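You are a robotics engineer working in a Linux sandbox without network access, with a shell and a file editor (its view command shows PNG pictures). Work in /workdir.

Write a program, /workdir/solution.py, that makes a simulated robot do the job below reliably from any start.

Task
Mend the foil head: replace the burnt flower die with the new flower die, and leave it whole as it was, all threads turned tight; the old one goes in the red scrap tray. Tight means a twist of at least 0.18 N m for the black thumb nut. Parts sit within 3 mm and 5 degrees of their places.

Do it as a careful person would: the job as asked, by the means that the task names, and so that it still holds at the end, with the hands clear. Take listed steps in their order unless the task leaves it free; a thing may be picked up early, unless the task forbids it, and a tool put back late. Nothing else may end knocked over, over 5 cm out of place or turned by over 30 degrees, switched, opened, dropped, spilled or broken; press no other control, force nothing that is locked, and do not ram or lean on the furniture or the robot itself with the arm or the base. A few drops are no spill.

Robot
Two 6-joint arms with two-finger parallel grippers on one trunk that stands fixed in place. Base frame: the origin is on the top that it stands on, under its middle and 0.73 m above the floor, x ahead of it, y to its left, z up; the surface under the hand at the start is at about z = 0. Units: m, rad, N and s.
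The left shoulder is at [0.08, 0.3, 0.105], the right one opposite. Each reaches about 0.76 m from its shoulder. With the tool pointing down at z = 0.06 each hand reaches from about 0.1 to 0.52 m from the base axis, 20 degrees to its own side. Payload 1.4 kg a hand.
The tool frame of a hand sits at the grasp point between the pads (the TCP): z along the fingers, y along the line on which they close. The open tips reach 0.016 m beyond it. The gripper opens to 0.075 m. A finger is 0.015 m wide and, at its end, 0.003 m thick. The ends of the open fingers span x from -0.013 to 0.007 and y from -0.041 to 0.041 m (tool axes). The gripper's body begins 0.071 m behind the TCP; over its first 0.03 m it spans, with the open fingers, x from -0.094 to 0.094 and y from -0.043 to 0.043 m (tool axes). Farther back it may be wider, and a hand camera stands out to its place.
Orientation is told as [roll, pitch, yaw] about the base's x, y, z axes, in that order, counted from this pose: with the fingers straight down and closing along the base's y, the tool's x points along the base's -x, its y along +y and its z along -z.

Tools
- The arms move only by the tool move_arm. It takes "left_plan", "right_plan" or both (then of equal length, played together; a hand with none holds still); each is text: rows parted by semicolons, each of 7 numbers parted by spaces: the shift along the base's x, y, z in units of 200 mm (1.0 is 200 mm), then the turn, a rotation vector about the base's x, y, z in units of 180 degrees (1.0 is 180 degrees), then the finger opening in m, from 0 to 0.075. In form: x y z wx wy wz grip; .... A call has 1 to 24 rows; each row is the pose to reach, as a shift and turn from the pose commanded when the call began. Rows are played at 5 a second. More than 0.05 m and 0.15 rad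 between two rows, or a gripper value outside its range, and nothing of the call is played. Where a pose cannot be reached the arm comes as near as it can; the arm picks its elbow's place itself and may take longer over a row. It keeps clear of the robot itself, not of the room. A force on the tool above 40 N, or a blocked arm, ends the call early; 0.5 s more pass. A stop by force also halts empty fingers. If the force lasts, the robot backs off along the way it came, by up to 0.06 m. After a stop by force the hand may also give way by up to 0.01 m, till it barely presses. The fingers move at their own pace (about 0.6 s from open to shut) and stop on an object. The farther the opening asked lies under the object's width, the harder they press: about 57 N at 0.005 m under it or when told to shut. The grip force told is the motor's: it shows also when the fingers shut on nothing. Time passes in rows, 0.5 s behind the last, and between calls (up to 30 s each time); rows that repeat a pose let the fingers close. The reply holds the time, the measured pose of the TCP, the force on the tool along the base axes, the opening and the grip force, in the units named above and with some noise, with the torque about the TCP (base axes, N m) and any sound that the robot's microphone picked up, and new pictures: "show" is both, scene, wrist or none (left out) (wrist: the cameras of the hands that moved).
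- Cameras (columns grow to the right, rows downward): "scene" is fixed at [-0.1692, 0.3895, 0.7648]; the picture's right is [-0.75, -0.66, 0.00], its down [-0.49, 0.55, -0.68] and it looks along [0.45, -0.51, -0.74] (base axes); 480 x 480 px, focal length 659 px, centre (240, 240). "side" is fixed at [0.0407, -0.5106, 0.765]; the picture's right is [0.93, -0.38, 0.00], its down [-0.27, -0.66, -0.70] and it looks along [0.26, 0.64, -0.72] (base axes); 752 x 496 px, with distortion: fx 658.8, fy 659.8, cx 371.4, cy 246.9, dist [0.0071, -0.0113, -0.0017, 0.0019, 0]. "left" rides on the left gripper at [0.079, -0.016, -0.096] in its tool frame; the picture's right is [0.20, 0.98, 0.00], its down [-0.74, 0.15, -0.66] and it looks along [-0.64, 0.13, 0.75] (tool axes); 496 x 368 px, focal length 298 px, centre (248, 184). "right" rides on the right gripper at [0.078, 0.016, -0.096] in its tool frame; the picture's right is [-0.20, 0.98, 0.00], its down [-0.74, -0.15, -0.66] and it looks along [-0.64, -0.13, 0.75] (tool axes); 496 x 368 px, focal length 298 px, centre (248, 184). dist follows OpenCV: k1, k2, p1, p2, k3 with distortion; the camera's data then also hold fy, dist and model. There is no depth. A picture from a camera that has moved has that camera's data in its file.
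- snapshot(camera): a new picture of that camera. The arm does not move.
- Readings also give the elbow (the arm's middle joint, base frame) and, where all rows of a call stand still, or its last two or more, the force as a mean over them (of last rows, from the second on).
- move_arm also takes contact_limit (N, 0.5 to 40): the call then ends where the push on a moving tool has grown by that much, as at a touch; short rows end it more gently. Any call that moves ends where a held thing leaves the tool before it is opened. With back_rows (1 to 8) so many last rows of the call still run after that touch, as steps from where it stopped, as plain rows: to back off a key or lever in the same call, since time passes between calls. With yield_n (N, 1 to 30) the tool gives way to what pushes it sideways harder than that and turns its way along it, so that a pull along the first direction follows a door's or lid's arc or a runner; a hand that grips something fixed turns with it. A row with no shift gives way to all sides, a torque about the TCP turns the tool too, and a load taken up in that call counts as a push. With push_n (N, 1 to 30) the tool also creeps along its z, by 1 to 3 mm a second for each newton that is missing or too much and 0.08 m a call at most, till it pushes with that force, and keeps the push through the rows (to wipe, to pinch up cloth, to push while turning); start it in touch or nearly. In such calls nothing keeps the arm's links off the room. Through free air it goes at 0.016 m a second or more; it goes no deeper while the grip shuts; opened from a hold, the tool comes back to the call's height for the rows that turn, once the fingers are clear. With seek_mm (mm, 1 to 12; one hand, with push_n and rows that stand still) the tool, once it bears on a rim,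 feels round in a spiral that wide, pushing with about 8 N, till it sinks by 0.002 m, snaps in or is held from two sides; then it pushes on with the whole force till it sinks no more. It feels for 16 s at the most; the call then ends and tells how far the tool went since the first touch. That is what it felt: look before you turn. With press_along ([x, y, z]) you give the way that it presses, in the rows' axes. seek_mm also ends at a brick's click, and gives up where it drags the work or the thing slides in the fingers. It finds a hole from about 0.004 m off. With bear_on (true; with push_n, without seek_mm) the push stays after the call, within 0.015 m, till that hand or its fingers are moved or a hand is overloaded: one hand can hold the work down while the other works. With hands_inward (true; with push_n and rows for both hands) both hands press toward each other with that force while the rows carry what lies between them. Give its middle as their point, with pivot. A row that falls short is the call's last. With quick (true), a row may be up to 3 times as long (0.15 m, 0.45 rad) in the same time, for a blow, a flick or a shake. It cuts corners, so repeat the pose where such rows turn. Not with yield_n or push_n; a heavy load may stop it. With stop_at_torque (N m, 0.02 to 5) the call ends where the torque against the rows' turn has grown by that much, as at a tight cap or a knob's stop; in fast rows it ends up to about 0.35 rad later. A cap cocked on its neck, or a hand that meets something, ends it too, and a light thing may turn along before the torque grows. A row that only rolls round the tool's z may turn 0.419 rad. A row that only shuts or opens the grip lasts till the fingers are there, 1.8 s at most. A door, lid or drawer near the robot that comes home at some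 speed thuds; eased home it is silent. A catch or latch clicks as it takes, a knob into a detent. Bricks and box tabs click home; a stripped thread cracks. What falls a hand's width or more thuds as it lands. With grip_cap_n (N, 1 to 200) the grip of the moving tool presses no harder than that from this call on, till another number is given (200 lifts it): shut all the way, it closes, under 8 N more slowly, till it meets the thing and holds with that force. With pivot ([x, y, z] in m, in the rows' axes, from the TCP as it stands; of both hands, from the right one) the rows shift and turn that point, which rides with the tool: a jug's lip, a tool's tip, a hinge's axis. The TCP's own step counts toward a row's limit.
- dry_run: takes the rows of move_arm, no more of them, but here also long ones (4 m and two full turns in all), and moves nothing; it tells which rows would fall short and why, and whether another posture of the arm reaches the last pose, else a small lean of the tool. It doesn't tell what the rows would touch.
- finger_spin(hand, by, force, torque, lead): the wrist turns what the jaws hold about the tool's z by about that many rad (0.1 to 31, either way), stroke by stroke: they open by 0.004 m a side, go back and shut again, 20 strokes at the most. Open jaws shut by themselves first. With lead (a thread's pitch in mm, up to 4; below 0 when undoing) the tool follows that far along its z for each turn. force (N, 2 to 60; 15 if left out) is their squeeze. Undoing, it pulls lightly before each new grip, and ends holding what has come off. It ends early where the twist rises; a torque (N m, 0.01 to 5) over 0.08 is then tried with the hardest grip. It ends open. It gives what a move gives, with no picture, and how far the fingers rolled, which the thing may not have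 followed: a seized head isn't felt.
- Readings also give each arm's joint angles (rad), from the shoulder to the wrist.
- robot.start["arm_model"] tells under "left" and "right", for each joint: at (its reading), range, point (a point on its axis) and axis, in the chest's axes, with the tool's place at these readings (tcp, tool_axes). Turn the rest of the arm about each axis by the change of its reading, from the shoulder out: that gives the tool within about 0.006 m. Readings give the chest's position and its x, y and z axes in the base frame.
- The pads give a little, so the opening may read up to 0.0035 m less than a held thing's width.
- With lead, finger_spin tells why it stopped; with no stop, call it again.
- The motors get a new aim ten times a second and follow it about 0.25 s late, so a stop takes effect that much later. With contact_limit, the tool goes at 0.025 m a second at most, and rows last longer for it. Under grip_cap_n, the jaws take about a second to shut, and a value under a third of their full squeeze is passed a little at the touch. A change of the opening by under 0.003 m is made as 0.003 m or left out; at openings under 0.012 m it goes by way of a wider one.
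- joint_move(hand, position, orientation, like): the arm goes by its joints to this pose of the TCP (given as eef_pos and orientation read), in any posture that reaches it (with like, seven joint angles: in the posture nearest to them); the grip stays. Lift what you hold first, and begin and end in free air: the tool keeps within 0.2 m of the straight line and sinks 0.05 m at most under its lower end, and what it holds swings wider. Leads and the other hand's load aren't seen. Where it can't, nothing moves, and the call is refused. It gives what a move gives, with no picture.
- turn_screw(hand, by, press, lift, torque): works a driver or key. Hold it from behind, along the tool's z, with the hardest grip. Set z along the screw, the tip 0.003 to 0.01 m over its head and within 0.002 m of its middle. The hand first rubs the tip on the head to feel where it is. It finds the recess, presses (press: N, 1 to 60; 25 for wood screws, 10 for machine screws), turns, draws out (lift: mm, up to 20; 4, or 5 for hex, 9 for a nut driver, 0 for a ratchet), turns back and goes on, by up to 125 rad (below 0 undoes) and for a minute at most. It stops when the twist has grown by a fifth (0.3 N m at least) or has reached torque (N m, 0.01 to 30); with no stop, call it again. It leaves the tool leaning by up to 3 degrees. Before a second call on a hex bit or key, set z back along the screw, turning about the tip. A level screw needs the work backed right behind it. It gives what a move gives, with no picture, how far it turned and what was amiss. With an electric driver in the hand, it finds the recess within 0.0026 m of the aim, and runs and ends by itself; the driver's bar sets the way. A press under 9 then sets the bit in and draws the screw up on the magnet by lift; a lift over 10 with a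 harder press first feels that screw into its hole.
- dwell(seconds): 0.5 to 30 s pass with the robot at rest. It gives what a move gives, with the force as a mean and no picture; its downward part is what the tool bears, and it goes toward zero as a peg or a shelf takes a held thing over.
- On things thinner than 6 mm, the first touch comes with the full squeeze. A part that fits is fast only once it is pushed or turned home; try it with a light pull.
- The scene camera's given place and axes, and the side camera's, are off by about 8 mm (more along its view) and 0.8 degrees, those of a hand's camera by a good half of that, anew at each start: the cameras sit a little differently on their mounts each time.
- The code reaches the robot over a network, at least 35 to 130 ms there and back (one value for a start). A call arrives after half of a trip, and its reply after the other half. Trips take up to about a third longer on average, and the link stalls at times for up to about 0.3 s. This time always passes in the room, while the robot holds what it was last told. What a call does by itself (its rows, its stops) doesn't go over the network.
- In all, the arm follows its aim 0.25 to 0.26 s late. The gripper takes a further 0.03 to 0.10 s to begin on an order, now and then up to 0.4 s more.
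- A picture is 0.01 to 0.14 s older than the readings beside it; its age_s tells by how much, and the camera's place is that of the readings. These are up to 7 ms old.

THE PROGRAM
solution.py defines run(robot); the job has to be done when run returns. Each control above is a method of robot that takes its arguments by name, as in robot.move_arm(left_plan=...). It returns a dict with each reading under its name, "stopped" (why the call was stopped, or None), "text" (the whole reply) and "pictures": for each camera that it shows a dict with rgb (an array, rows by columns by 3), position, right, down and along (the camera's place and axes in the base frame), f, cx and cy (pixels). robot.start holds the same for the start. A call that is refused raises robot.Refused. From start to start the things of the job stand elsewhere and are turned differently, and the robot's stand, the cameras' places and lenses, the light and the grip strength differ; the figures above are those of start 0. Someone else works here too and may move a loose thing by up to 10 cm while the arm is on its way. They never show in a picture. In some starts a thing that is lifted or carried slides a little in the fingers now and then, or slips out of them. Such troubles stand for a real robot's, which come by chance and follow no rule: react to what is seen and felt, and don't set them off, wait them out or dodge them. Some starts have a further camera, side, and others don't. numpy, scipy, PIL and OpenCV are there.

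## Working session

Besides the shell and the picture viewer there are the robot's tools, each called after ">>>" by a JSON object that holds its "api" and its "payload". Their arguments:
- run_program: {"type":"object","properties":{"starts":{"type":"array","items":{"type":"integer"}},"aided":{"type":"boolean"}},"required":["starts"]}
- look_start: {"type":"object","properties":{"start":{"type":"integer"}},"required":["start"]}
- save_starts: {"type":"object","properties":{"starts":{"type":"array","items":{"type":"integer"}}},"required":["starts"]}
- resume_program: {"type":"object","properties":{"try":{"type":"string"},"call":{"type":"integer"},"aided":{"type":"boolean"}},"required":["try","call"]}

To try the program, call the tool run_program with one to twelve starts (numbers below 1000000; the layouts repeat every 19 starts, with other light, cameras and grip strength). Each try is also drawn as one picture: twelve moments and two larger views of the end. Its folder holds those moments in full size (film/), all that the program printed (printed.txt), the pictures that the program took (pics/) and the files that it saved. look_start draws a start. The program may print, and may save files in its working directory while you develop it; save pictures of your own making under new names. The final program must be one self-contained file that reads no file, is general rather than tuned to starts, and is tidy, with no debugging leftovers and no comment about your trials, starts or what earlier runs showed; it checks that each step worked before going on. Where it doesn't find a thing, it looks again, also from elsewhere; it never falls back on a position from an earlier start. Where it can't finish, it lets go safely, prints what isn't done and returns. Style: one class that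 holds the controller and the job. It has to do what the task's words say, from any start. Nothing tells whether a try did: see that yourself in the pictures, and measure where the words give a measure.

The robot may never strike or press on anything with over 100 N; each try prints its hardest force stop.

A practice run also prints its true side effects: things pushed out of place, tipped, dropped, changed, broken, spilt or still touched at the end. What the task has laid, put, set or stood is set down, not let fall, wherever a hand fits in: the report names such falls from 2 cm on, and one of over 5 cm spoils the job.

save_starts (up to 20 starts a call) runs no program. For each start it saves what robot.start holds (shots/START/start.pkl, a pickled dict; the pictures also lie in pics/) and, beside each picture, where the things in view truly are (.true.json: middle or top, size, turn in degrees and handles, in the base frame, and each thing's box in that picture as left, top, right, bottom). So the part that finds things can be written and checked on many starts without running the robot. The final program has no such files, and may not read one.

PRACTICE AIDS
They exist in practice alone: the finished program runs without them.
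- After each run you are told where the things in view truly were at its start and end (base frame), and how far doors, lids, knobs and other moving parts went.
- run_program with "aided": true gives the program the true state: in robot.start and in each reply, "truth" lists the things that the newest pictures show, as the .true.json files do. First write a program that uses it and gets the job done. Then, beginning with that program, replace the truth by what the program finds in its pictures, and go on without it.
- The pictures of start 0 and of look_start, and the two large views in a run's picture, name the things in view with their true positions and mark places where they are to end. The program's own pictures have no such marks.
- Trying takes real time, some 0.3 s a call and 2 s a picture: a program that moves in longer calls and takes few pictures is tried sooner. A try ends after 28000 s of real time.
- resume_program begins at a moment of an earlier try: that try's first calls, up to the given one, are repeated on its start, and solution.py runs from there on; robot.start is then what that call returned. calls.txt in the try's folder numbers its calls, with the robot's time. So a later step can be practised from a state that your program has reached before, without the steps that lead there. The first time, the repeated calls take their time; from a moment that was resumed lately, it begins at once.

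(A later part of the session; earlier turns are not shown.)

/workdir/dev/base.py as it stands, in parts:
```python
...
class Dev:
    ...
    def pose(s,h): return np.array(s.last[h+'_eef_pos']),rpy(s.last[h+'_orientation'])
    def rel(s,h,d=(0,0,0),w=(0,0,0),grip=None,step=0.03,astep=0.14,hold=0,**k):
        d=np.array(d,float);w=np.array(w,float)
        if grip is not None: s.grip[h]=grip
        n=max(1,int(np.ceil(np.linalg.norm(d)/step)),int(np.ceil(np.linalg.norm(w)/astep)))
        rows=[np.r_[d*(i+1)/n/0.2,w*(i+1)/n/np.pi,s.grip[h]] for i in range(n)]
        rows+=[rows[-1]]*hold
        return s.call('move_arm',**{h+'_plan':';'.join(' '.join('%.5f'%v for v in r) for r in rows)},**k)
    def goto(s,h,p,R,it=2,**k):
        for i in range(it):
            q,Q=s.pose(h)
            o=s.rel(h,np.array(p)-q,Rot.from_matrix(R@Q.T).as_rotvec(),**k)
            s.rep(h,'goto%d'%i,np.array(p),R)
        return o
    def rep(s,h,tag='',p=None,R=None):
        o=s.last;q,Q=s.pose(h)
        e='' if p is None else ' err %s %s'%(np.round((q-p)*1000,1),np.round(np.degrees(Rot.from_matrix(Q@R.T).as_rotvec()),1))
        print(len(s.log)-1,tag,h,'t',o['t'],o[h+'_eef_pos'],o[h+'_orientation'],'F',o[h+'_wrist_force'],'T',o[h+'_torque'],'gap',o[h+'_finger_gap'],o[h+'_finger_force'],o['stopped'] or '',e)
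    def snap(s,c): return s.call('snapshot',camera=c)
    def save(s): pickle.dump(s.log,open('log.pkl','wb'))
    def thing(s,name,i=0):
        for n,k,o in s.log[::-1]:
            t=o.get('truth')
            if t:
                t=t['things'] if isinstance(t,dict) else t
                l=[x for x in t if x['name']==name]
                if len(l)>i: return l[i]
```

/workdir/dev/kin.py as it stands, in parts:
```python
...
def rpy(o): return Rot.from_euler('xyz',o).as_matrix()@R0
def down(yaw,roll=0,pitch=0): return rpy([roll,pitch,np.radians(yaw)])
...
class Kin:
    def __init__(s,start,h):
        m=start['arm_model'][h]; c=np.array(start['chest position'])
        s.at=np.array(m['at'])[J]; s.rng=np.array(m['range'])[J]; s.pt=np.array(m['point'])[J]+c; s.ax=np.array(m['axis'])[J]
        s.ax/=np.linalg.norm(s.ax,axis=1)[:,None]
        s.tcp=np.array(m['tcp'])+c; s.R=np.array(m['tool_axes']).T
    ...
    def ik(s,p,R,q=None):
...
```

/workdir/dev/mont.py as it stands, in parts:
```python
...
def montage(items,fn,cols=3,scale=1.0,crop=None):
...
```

```bash
cd /workdir; cat > dev/vis.py <<'E'
import numpy as np, cv2
from scipy.spatial.transform import Rotation as Rot
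MM=1e-3
def frame(R=np.eye(3),p=(0,0,0)):
    T=np.eye(4);T[:3,:3]=R;T[:3,3]=p;return T
def flat(p,yaw): return frame(Rot.from_euler('z',yaw).as_matrix(),p)
def apply(T,P): return np.asarray(P)@T[:3,:3].T+T[:3,3]
inv=np.linalg.inv
def nudge(T,x):
    return frame(Rot.from_rotvec(x[3:]).as_matrix()@T[:3,:3],T[:3,3]+x[:3])
def gap(A,B):
    return np.r_[A[:3,3]-B[:3,3],Rot.from_matrix(A[:3,:3]@B[:3,:3].T).as_rotvec()]
class Shape:
    def __init__(s): s.P=[];s.D=[];s.tag=[];s.boxes=[];s.drums=[];s.cur=''
    def line(s,a,b,step=2.0):
        a,b=np.array(a,float),np.array(b,float);L=np.linalg.norm(b-a);n=max(1,int(L/step))
        for t in (np.arange(n)+.5)/n: s.P.append((a+(b-a)*t)*MM);s.D.append((b-a)/L);s.tag.append(s.cur)
        return s
    def rect(s,hx,hy,z,step=2.0):
        c=[(hx,hy,z),(-hx,hy,z),(-hx,-hy,z),(hx,-hy,z)];t=s.cur
        for i in range(4):
            s.cur=t+('y','x')[i%2]+'%g'%z;s.line(c[i],c[i-1+2 if i<3 else 0],step)
        s.cur=t
        return s
    def ring(s,x,y,r,z,step=2.0):
        n=max(10,int(2*np.pi*r/step))
        for a in np.arange(n)*2*np.pi/n:
            s.P.append(np.array([x+r*np.cos(a),y+r*np.sin(a),z])*MM);s.D.append(np.array([-np.sin(a),np.cos(a),0]));s.tag.append(s.cur+'r%g z%g'%(r,z))
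        return s
    def block(s,hx,hy,z0,z1,hole=0,floor=True,step=2.0):
        s.rect(hx,hy,z1,step)
        if floor: s.rect(hx,hy,z0,step)
        if z1-z0>5:
            for a in(1,-1):
                for b in(1,-1): s.line((a*hx,b*hy,z0+1),(a*hx,b*hy,z1-1),step)
        if hole:
            t=s.cur;s.cur=t+'hole';s.rect(hole,hole,z1,step);s.cur=t
            parts=[(-hx,-hy,-hole,hy),(hole,-hy,hx,hy),(-hx,-hy,hx,-hole),(-hx,hole,hx,hy)]
        else: parts=[(-hx,-hy,hx,hy)]
        s.boxes+=[np.array([[a+.15,b+.15,z0],[c-.15,d-.15,z1-.15]])*MM for a,b,c,d in parts]
        return s
    def drum(s,x,y,r,z0,z1,floor=True,step=2.0):
        s.ring(x,y,r,z1,step)
        if floor: s.ring(x,y,r,z0,step)
        s.drums.append(np.array([x,y,r,z0,z1])*MM);return s
    def name(s,n): s.cur=n;return s
    def __add__(s,o):
        n=Shape()
        for k in('P','D','tag','boxes','drums'): setattr(n,k,getattr(s,k)+getattr(o,k))
        return n
    def moved(s,x,y,z):
        d=np.array([x,y,z])*MM;n=s+Shape()
        n.P=[p+d for p in s.P];n.boxes=[b+d for b in s.boxes];n.drums=[c+[d[0],d[1],0,d[2],d[2]] for c in s.drums];return n
    def hides(s,eye,P):
        d=eye-P;d=np.where(abs(d)<1e-9,1e-9,d);out=np.zeros(len(P),bool)
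        for lo,hi in s.boxes:
            a,b=(lo-P)/d,(hi-P)/d
            out|=np.maximum(np.minimum(a,b).max(1),0)<np.minimum(np.maximum(a,b).min(1),1)
        for x,y,r,z0,z1 in s.drums:
            a,b=(z0-P[:,2])/d[:,2],(z1-2e-4-P[:,2])/d[:,2]
            lo,hi=np.maximum(np.minimum(a,b),0),np.minimum(np.maximum(a,b),1)
            q=P[:,:2]-(x,y);t=np.clip(-(q*d[:,:2]).sum(1)/(d[:,:2]**2).sum(1),lo,hi)
            out|=(lo<hi)&(np.linalg.norm(q+t[:,None]*d[:,:2],axis=1)<r-2e-4)
        return out
    def outline(s,eye):
        P,D,tag=list(s.P),list(s.D),list(s.tag)
        for x,y,r,z0,z1 in s.drums:
            v=eye[:2]-(x,y);L=np.linalg.norm(v)
            if L>2*r:
                for a in np.arctan2(v[1],v[0])+np.array([1,-1])*np.arccos(r/L):
                    for z in np.arange(z0+.001,z1,.0015):
                        P.append(np.array([x+r*np.cos(a),y+r*np.sin(a),z]));D.append(np.array([0,0,1.]));tag.append('sil r%g'%round(r*1e3,2))
        P,D=np.array(P),np.array(D);k=~s.hides(eye,P)
        return P[k],D[k],np.array(tag)[k]
class View:
    def __init__(s,pic,T=None):
        s.rgb=pic['rgb'];s.h,s.w=s.rgb.shape[:2]
        s.f=np.array([pic['f'],pic.get('fy',pic['f'])]);s.c=np.array([pic['cx'],pic['cy']])-.5
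        s.T=frame(np.array([pic['right'],pic['down'],pic['along']]).T,pic['position']) if T is None else T
        img=cv2.GaussianBlur(np.sqrt(s.rgb.astype(np.float32)+6),(0,0),.6)
        s.grad=np.dstack([cv2.Scharr(img,-1,1,0),cv2.Scharr(img,-1,0,1)])/32
        s.free=np.ones((s.h,s.w),np.uint8)
    def project(s,P):
        c=(np.asarray(P)-s.T[:3,3])@s.T[:3,:3]
        return c[...,:2]/np.maximum(c[...,2:],.01)*s.f+s.c
    def ray(s,uv):
        uv=np.asarray(uv,float)
        return np.concatenate([(uv-s.c)/s.f,np.ones(uv.shape[:-1]+(1,))],-1)@s.T[:3,:3].T
    def on_level(s,uv,z):
        d=s.ray(uv);return s.T[:3,3]+d*(z-s.T[2,3])/d[...,2:]
    def usable(s,uv):
        k=(uv>2).all(-1)&(uv<(s.w-3,s.h-3)).all(-1);i=np.clip(np.round(uv).astype(int),0,(s.w-1,s.h-1))
        return k&(s.free[i[...,1],i[...,0]]>0)
    def edges(s,shape,T,others=(),clip=True):
        P,D,tag=shape.outline(apply(inv(T),s.T[:3,3]));W=apply(T,P)
        k=s.usable(s.project(W)) if clip else np.ones(len(P),bool)
        for o,S in others: k&=~o.hides(apply(inv(S),s.T[:3,3]),apply(inv(S),W))
        return P[k],D[k],tag[k]
    def normals(s,W,D):
        uv=s.project(W);t=s.project(W+D*1e-4)-uv;t/=np.linalg.norm(t,axis=-1,keepdims=True)+1e-12
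        return uv,t[...,::-1]*(1,-1)
    def profile(s,uv,n,reach):
        off=np.arange(-reach,reach+.01,.5)
        g=0
        for k in(-1.2,0,1.2):
            q=(uv[:,None]+n[:,None]*off[:,None]+k*(n[:,::-1]*(1,-1))[:,None]).astype(np.float32)
            g=g+np.dstack([cv2.remap(s.grad[...,i:i+3],q,None,cv2.INTER_LINEAR) for i in(0,3)])/3
        across=np.linalg.norm(g[...,:3]*n[:,None,:1]+g[...,3:]*n[:,None,1:],axis=-1)
        along=np.linalg.norm(g[...,:3]*n[:,None,1:]-g[...,3:]*n[:,None,:1],axis=-1)
        e=np.maximum(across-along,0)
        a,b,c=across[:,:-2],across[:,1:-1],across[:,2:]
        peak=(b>a)&(b>=c)
        at=off[1:-1]+.25*(a-c)/np.minimum(a-2*b+c,-1e-6)*peak
        e=e[:,1:-1]
        return at,peak*e**2/(e**2+.35**2)*(1+.1*np.minimum(e,3))
    def fit(s,shape,T,prior,sigma,others=(),widths=(4,2.5,1.5,1,.8),info=False):
        for wd in widths:
            P,D,tag=s.edges(shape,T,others)
            if len(P)<12: return T,0.,0
            uv,n=s.normals(apply(T,P),D@T[:3,:3].T);at,e=s.profile(uv,n,np.ceil(2.5*wd)+1)
            for _ in range(3):
                W=apply(T,P);now=s.project(W);d=at-((now-uv)*n).sum(1)[:,None]
                w=e*np.exp(-.5*(d/wd)**2);tot=w.sum(1);r=(w*d).sum(1)/(tot+1e-9);wt=tot/(tot+.4)
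                G=np.stack([((s.project(W+1e-5*a)-now)*n).sum(1)/1e-5 for a in np.eye(3)],1)
                A=np.hstack([G,np.cross(W-T[:3,3],G)]);k=wt/(8*max(wd/2,.5)**2)
                H=A.T@(A*k[:,None]);L=np.diag(np.asarray(sigma,float)**-2)
                T=nudge(T,np.linalg.solve(H+L,1.3*A.T@(k*r)-L@gap(T,prior)))
        m=np.minimum(w.max(1),1)
        if info: return T,m.mean(),len(P),dict(tag=tag,r=r,wt=wt,P=P,G=G,H=H,uv=now,n=n,D=D)
        return T,m.mean(),len(P)
    def maps(s,blur):
        out=[]
        for a in np.arange(12)*np.pi/12:
            c,n=np.float32(np.cos(a)),np.float32(np.sin(a))
            e=np.maximum(np.linalg.norm(s.grad[...,:3]*c+s.grad[...,3:]*n,axis=-1)-1.5*np.linalg.norm(s.grad[...,:3]*n-s.grad[...,3:]*c,axis=-1),0)
            e=cv2.GaussianBlur(e**2/(e**2+.35**2),(0,0),blur)
            out.append((e-.7*cv2.blur(e,(15,15)))*s.free)
        return np.pad(np.array(out),((0,0),(1,1),(1,1)))
    def search(s,shape,guesses,reach,sigma,others=(),keep=6):
        M=s.maps(1.2);off=np.arange(-reach,reach+1,2);found=[];rng=np.random.default_rng(0)
        for T in guesses:
            P,D,_=s.edges(shape,T,clip=False)
            k=rng.permutation(len(P))[:260]
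            uv,n=s.normals(apply(T,P[k]),D[k]@T[:3,:3].T);b=np.round(np.arctan2(n[:,1],n[:,0])*12/np.pi).astype(int)%12
            u=np.clip(np.round(uv[:,:1]).astype(int)+off+1,0,s.w+1);v=np.clip(np.round(uv[:,1:]).astype(int)+off+1,0,s.h+1)
            sc=M[b[:,None,None],v[:,:,None],u[:,None,:]].mean(0);j,i=np.unravel_index(sc.argmax(),sc.shape)
            mid=s.project(T[:3,3]);a,c=s.ray(mid),s.ray(mid+(off[i],off[j]))
            found.append((sc.max(),frame(T[:3,:3],s.T[:3,3]+c*np.linalg.norm(T[:3,3]-s.T[:3,3])/np.linalg.norm(c)),T))
        found.sort(key=lambda f:-f[0])
        return max((s.fit(shape,T,T,sigma,others) for _,T,G in found[:keep]),key=lambda r:r[1]*min(r[2],1e9)**.5)
    def draw(s,items,sc=2,box=None,gamma=.7):
        im=cv2.resize((255*(s.rgb/255.)**gamma).astype(np.uint8),None,fx=sc,fy=sc,interpolation=cv2.INTER_CUBIC)
        for j,(shape,T) in enumerate(items):
            P,_,_=s.edges(shape,T,[it for i,it in enumerate(items) if i!=j])
            for u,v in (s.project(apply(T,P))+.5)*sc-.5 if len(P) else []: cv2.circle(im,(int(round(u*4)),int(round(v*4))),4,[(0,255,0),(255,0,255),(0,255,255)][j%3],-1,cv2.LINE_AA,2)
        return im if box is None else im[box[1]*sc:box[3]*sc,box[0]*sc:box[2]*sc]
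E
cat > dev/shapes.py <<'E'
from vis import *
BASE=Shape().name('plate').block(105,36,0,4,step=3).name('block').block(84,28,4,24,step=3)
for a in(96,-96):
    for b in(26.5,-26.5): BASE.name('screw').ring(a,b,4,4.5)
FRAME=Shape().name('frame').block(82,29,0,10,hole=17,step=3)
GUIDE=Shape().name('guide').block(78,26,0,10,hole=20,step=3)
NUT=Shape().name('nut').drum(0,0,12.7,10,22).drum(0,0,7.5,0,10).ring(0,0,4.2,22)
DIE=Shape().name('flange').block(21,21,0,6).name('die').block(16,16,6,31)
HEAD=BASE+FRAME.moved(0,0,24)+GUIDE.moved(0,0,34)+NUT.moved(64,0,44)+NUT.moved(-64,0,44)+DIE.moved(0,0,16)
FING=np.array([(9,-3,19),(-12,-3,19),(9,7,19),(9,14,-8),(9,30,-45),(9,30,-70),(9,-3,-70),(-50,-3,-70),(-50,30,-70)])*MM
def mask(v,tool,g):
    for sg in(1,-1):
        for idx in([0,1,2,3,6,7],[3,4,5,6,7,8]):
            P=(FING[idx]+(0,g/2,0))*(1,sg,1)
            cv2.fillConvexPoly(v.free,cv2.convexHull(np.round(v.project(apply(tool,P))).astype(np.int32)),0)
    P=np.array([(9,-.1,-56),(9,90,-56),(9,-90,-56),(30,90,-80),(30,-90,-80),(-60,90,-70),(-60,-90,-70)])*MM
    cv2.fillConvexPoly(v.free,cv2.convexHull(np.round(v.project(apply(tool,P))).astype(np.int32)),0)
E
cat > /tmp/t.py <<'E'
import sys;sys.path.insert(0,'dev')
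from kin import *;from shapes import *;from mont import *
import time
log=pickle.load(open('runs/002_start0/log.pkl','rb'));it=[]
H=flat((.31,.02,0),np.pi/2);rng=np.random.default_rng(1)
for i in (4,8,12,18,22,26,30,38):
    o=log[i-1][2];v=View(log[i][2]['pictures']['right']);mask(v,frame(rpy(o['right_orientation']),o['right_eef_pos']),o['right_finger_gap'])
    t=time.time()
    G=[nudge(H,rng.normal(size=6)*[0,0,.007,.04,.04,.05]) for _ in range(60)]
    T,q,n=v.search(HEAD,G,44,[.02]*3+[.1]*3)
    C=H@inv(T);tool=frame(rpy(o['right_orientation']),o['right_eef_pos']);e=gap(C@tool,tool)
    print(i,round(q,2),n,(e[:3]*1e3).round(1),np.degrees(e[3:]).round(1),round(time.time()-t,2))
    it.append((i,v.draw([(HEAD,T)],2)))
montage([it[k] for k in (0,3,4,7)],'/tmp/m.png',2)
E
python3 /tmp/t.py
```

```text
4 0.77 720 [-3.6 -2.9  8.6] [-2.5  1.4 -4.2] 0.72
8 0.78 867 [ -3.  -10.2   3.2] [-2.9  0.2 -4.1] 0.72
12 0.8 570 [ -3.4 -11.8   2.5] [-3.2 -0.1 -4. ] 0.68
18 0.77 863 [ -5.1 -11.3   4. ] [-3.5  0.4 -3.8] 0.72
22 0.73 794 [-4.2 -2.7  5. ] [-3.1  0.4 -4.1] 0.71
26 0.77 576 [0.3 0.2 2.6] [-3.   0.1 -4.2] 0.69
30 0.78 796 [ 2.1 -0.9  1.2] [-2.3 -0.3 -3.8] 0.71
38 0.77 417 [-7.9 -4.2  8. ] [-2.4  0.3 -4. ] 0.67
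```

View /tmp/m.png

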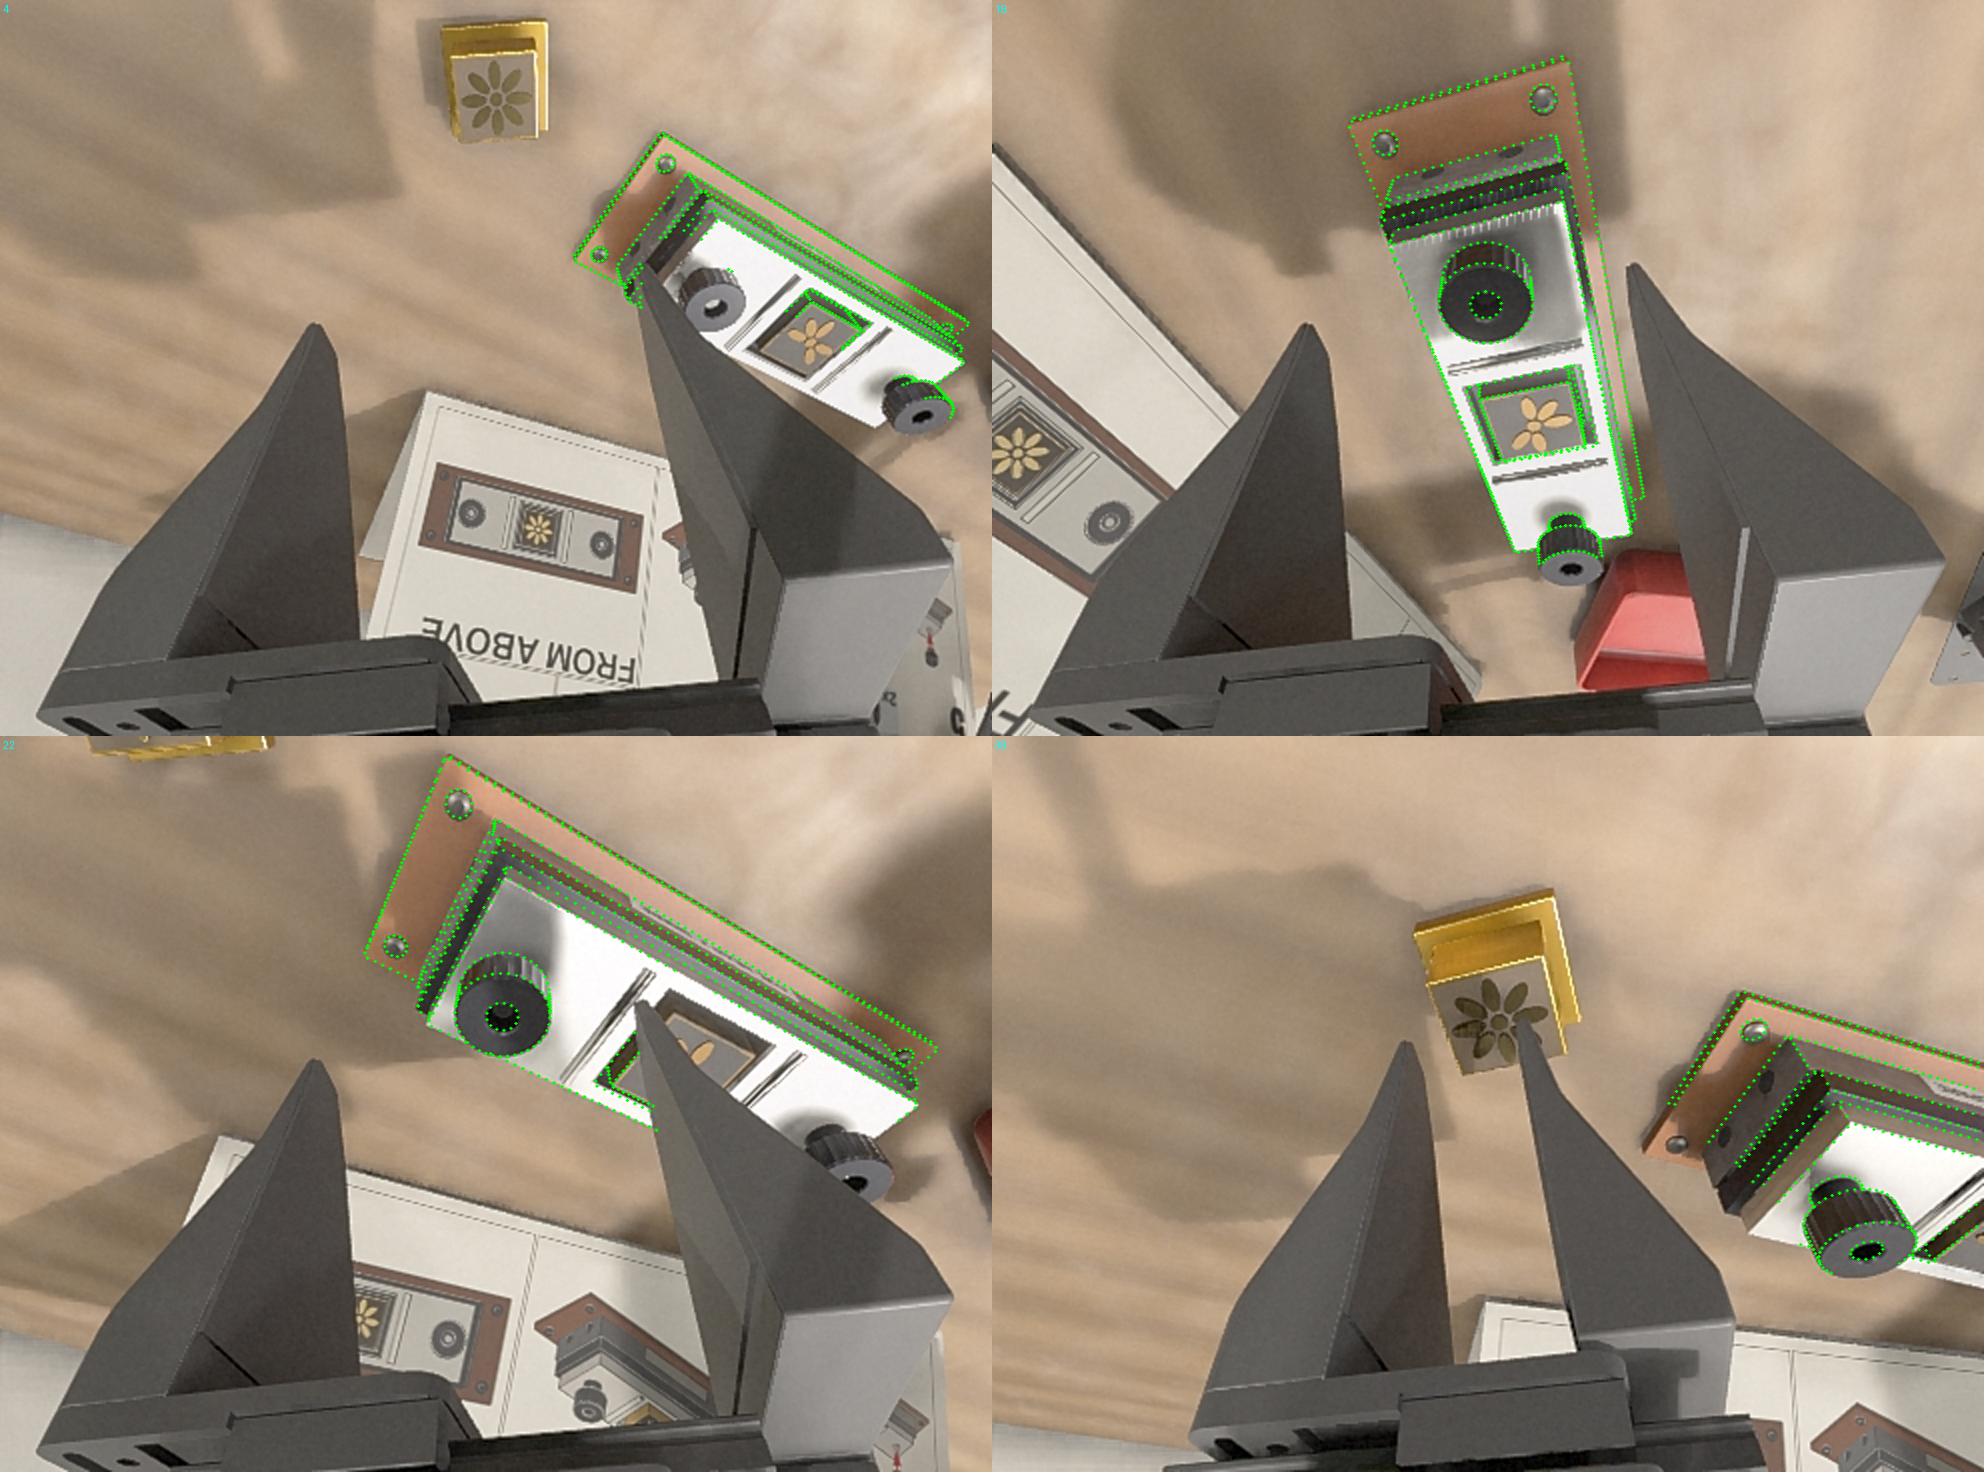

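```bash
cd /workdir; cat > dev/e2.py <<'E'
def run(robot):
    d=Dev(robot);rng=np.random.default_rng(1)
    try:
        H=np.array(d.thing('silver foil guide')['centre'])
        for h,sg in (('left',1),('right',-1)):
            k=Kin(robot.start,h);B=np.array([.06,.3*sg,0])
            p0,Q0=d.pose(h)
            d.rel(h,(0.27-p0[0],0,0.14-p0[2]))
            for g in (0.075,0.045,0.02,0.004,0.075):
                d.rel(h,grip=g)
                if g<.07 or len(d.log)<4 or True: d.snap(h)
            n=0;tries=0
            while n<12 and tries<500:
                tries+=1
                p=np.r_[H[:2]+rng.uniform([-.14,-.16],[0.0,.16]),rng.uniform(.115,.15)]
                az=np.degrees(np.arctan2(p[1]-B[1],p[0]-B[0]))
                yaw=az+rng.uniform(-70,70);R=down(yaw,rng.normal()*.05,rng.normal()*.05)
                if k.ik(p+[0,0,.012],R)[1]>1e-4 or np.linalg.norm((p-B)[:2])<.17 or p[0]<.17: continue
                c=(np.r_[H[:2],.03]-p)@R-np.array([.079,-.016*sg,-.096])
                c=np.array([[.2*sg,.98,0],[-.74,.15*sg,-.66],[-.64,.13*sg,.75]])@c
                u,v=c[:2]/c[2]*298+(248,184)
                if not(170<u<330 and 40<v<230): continue
                q,Q=d.pose(h)
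                d.goto(h,p,R,it=1,hold=1);d.snap(h);n+=1
            if n and h==('left' if H[1]>0 else 'right'):
                for ax in range(3):
                    for s in (1,1,1,1,-1,-1,-1,-1,-1,-1):
                        d.rel(h,np.eye(3)[ax]*s*.0015);d.rep(h)
                        if H[0]>.3 and abs(H[1]-.02)<.06: d.snap(h)
            d.goto(h,(.27,.3*sg,.15),down(0),it=1)
    finally: d.save()
E
cat dev/base.py dev/kin.py dev/e2.py > solution.py
```

```text
(no output)
```

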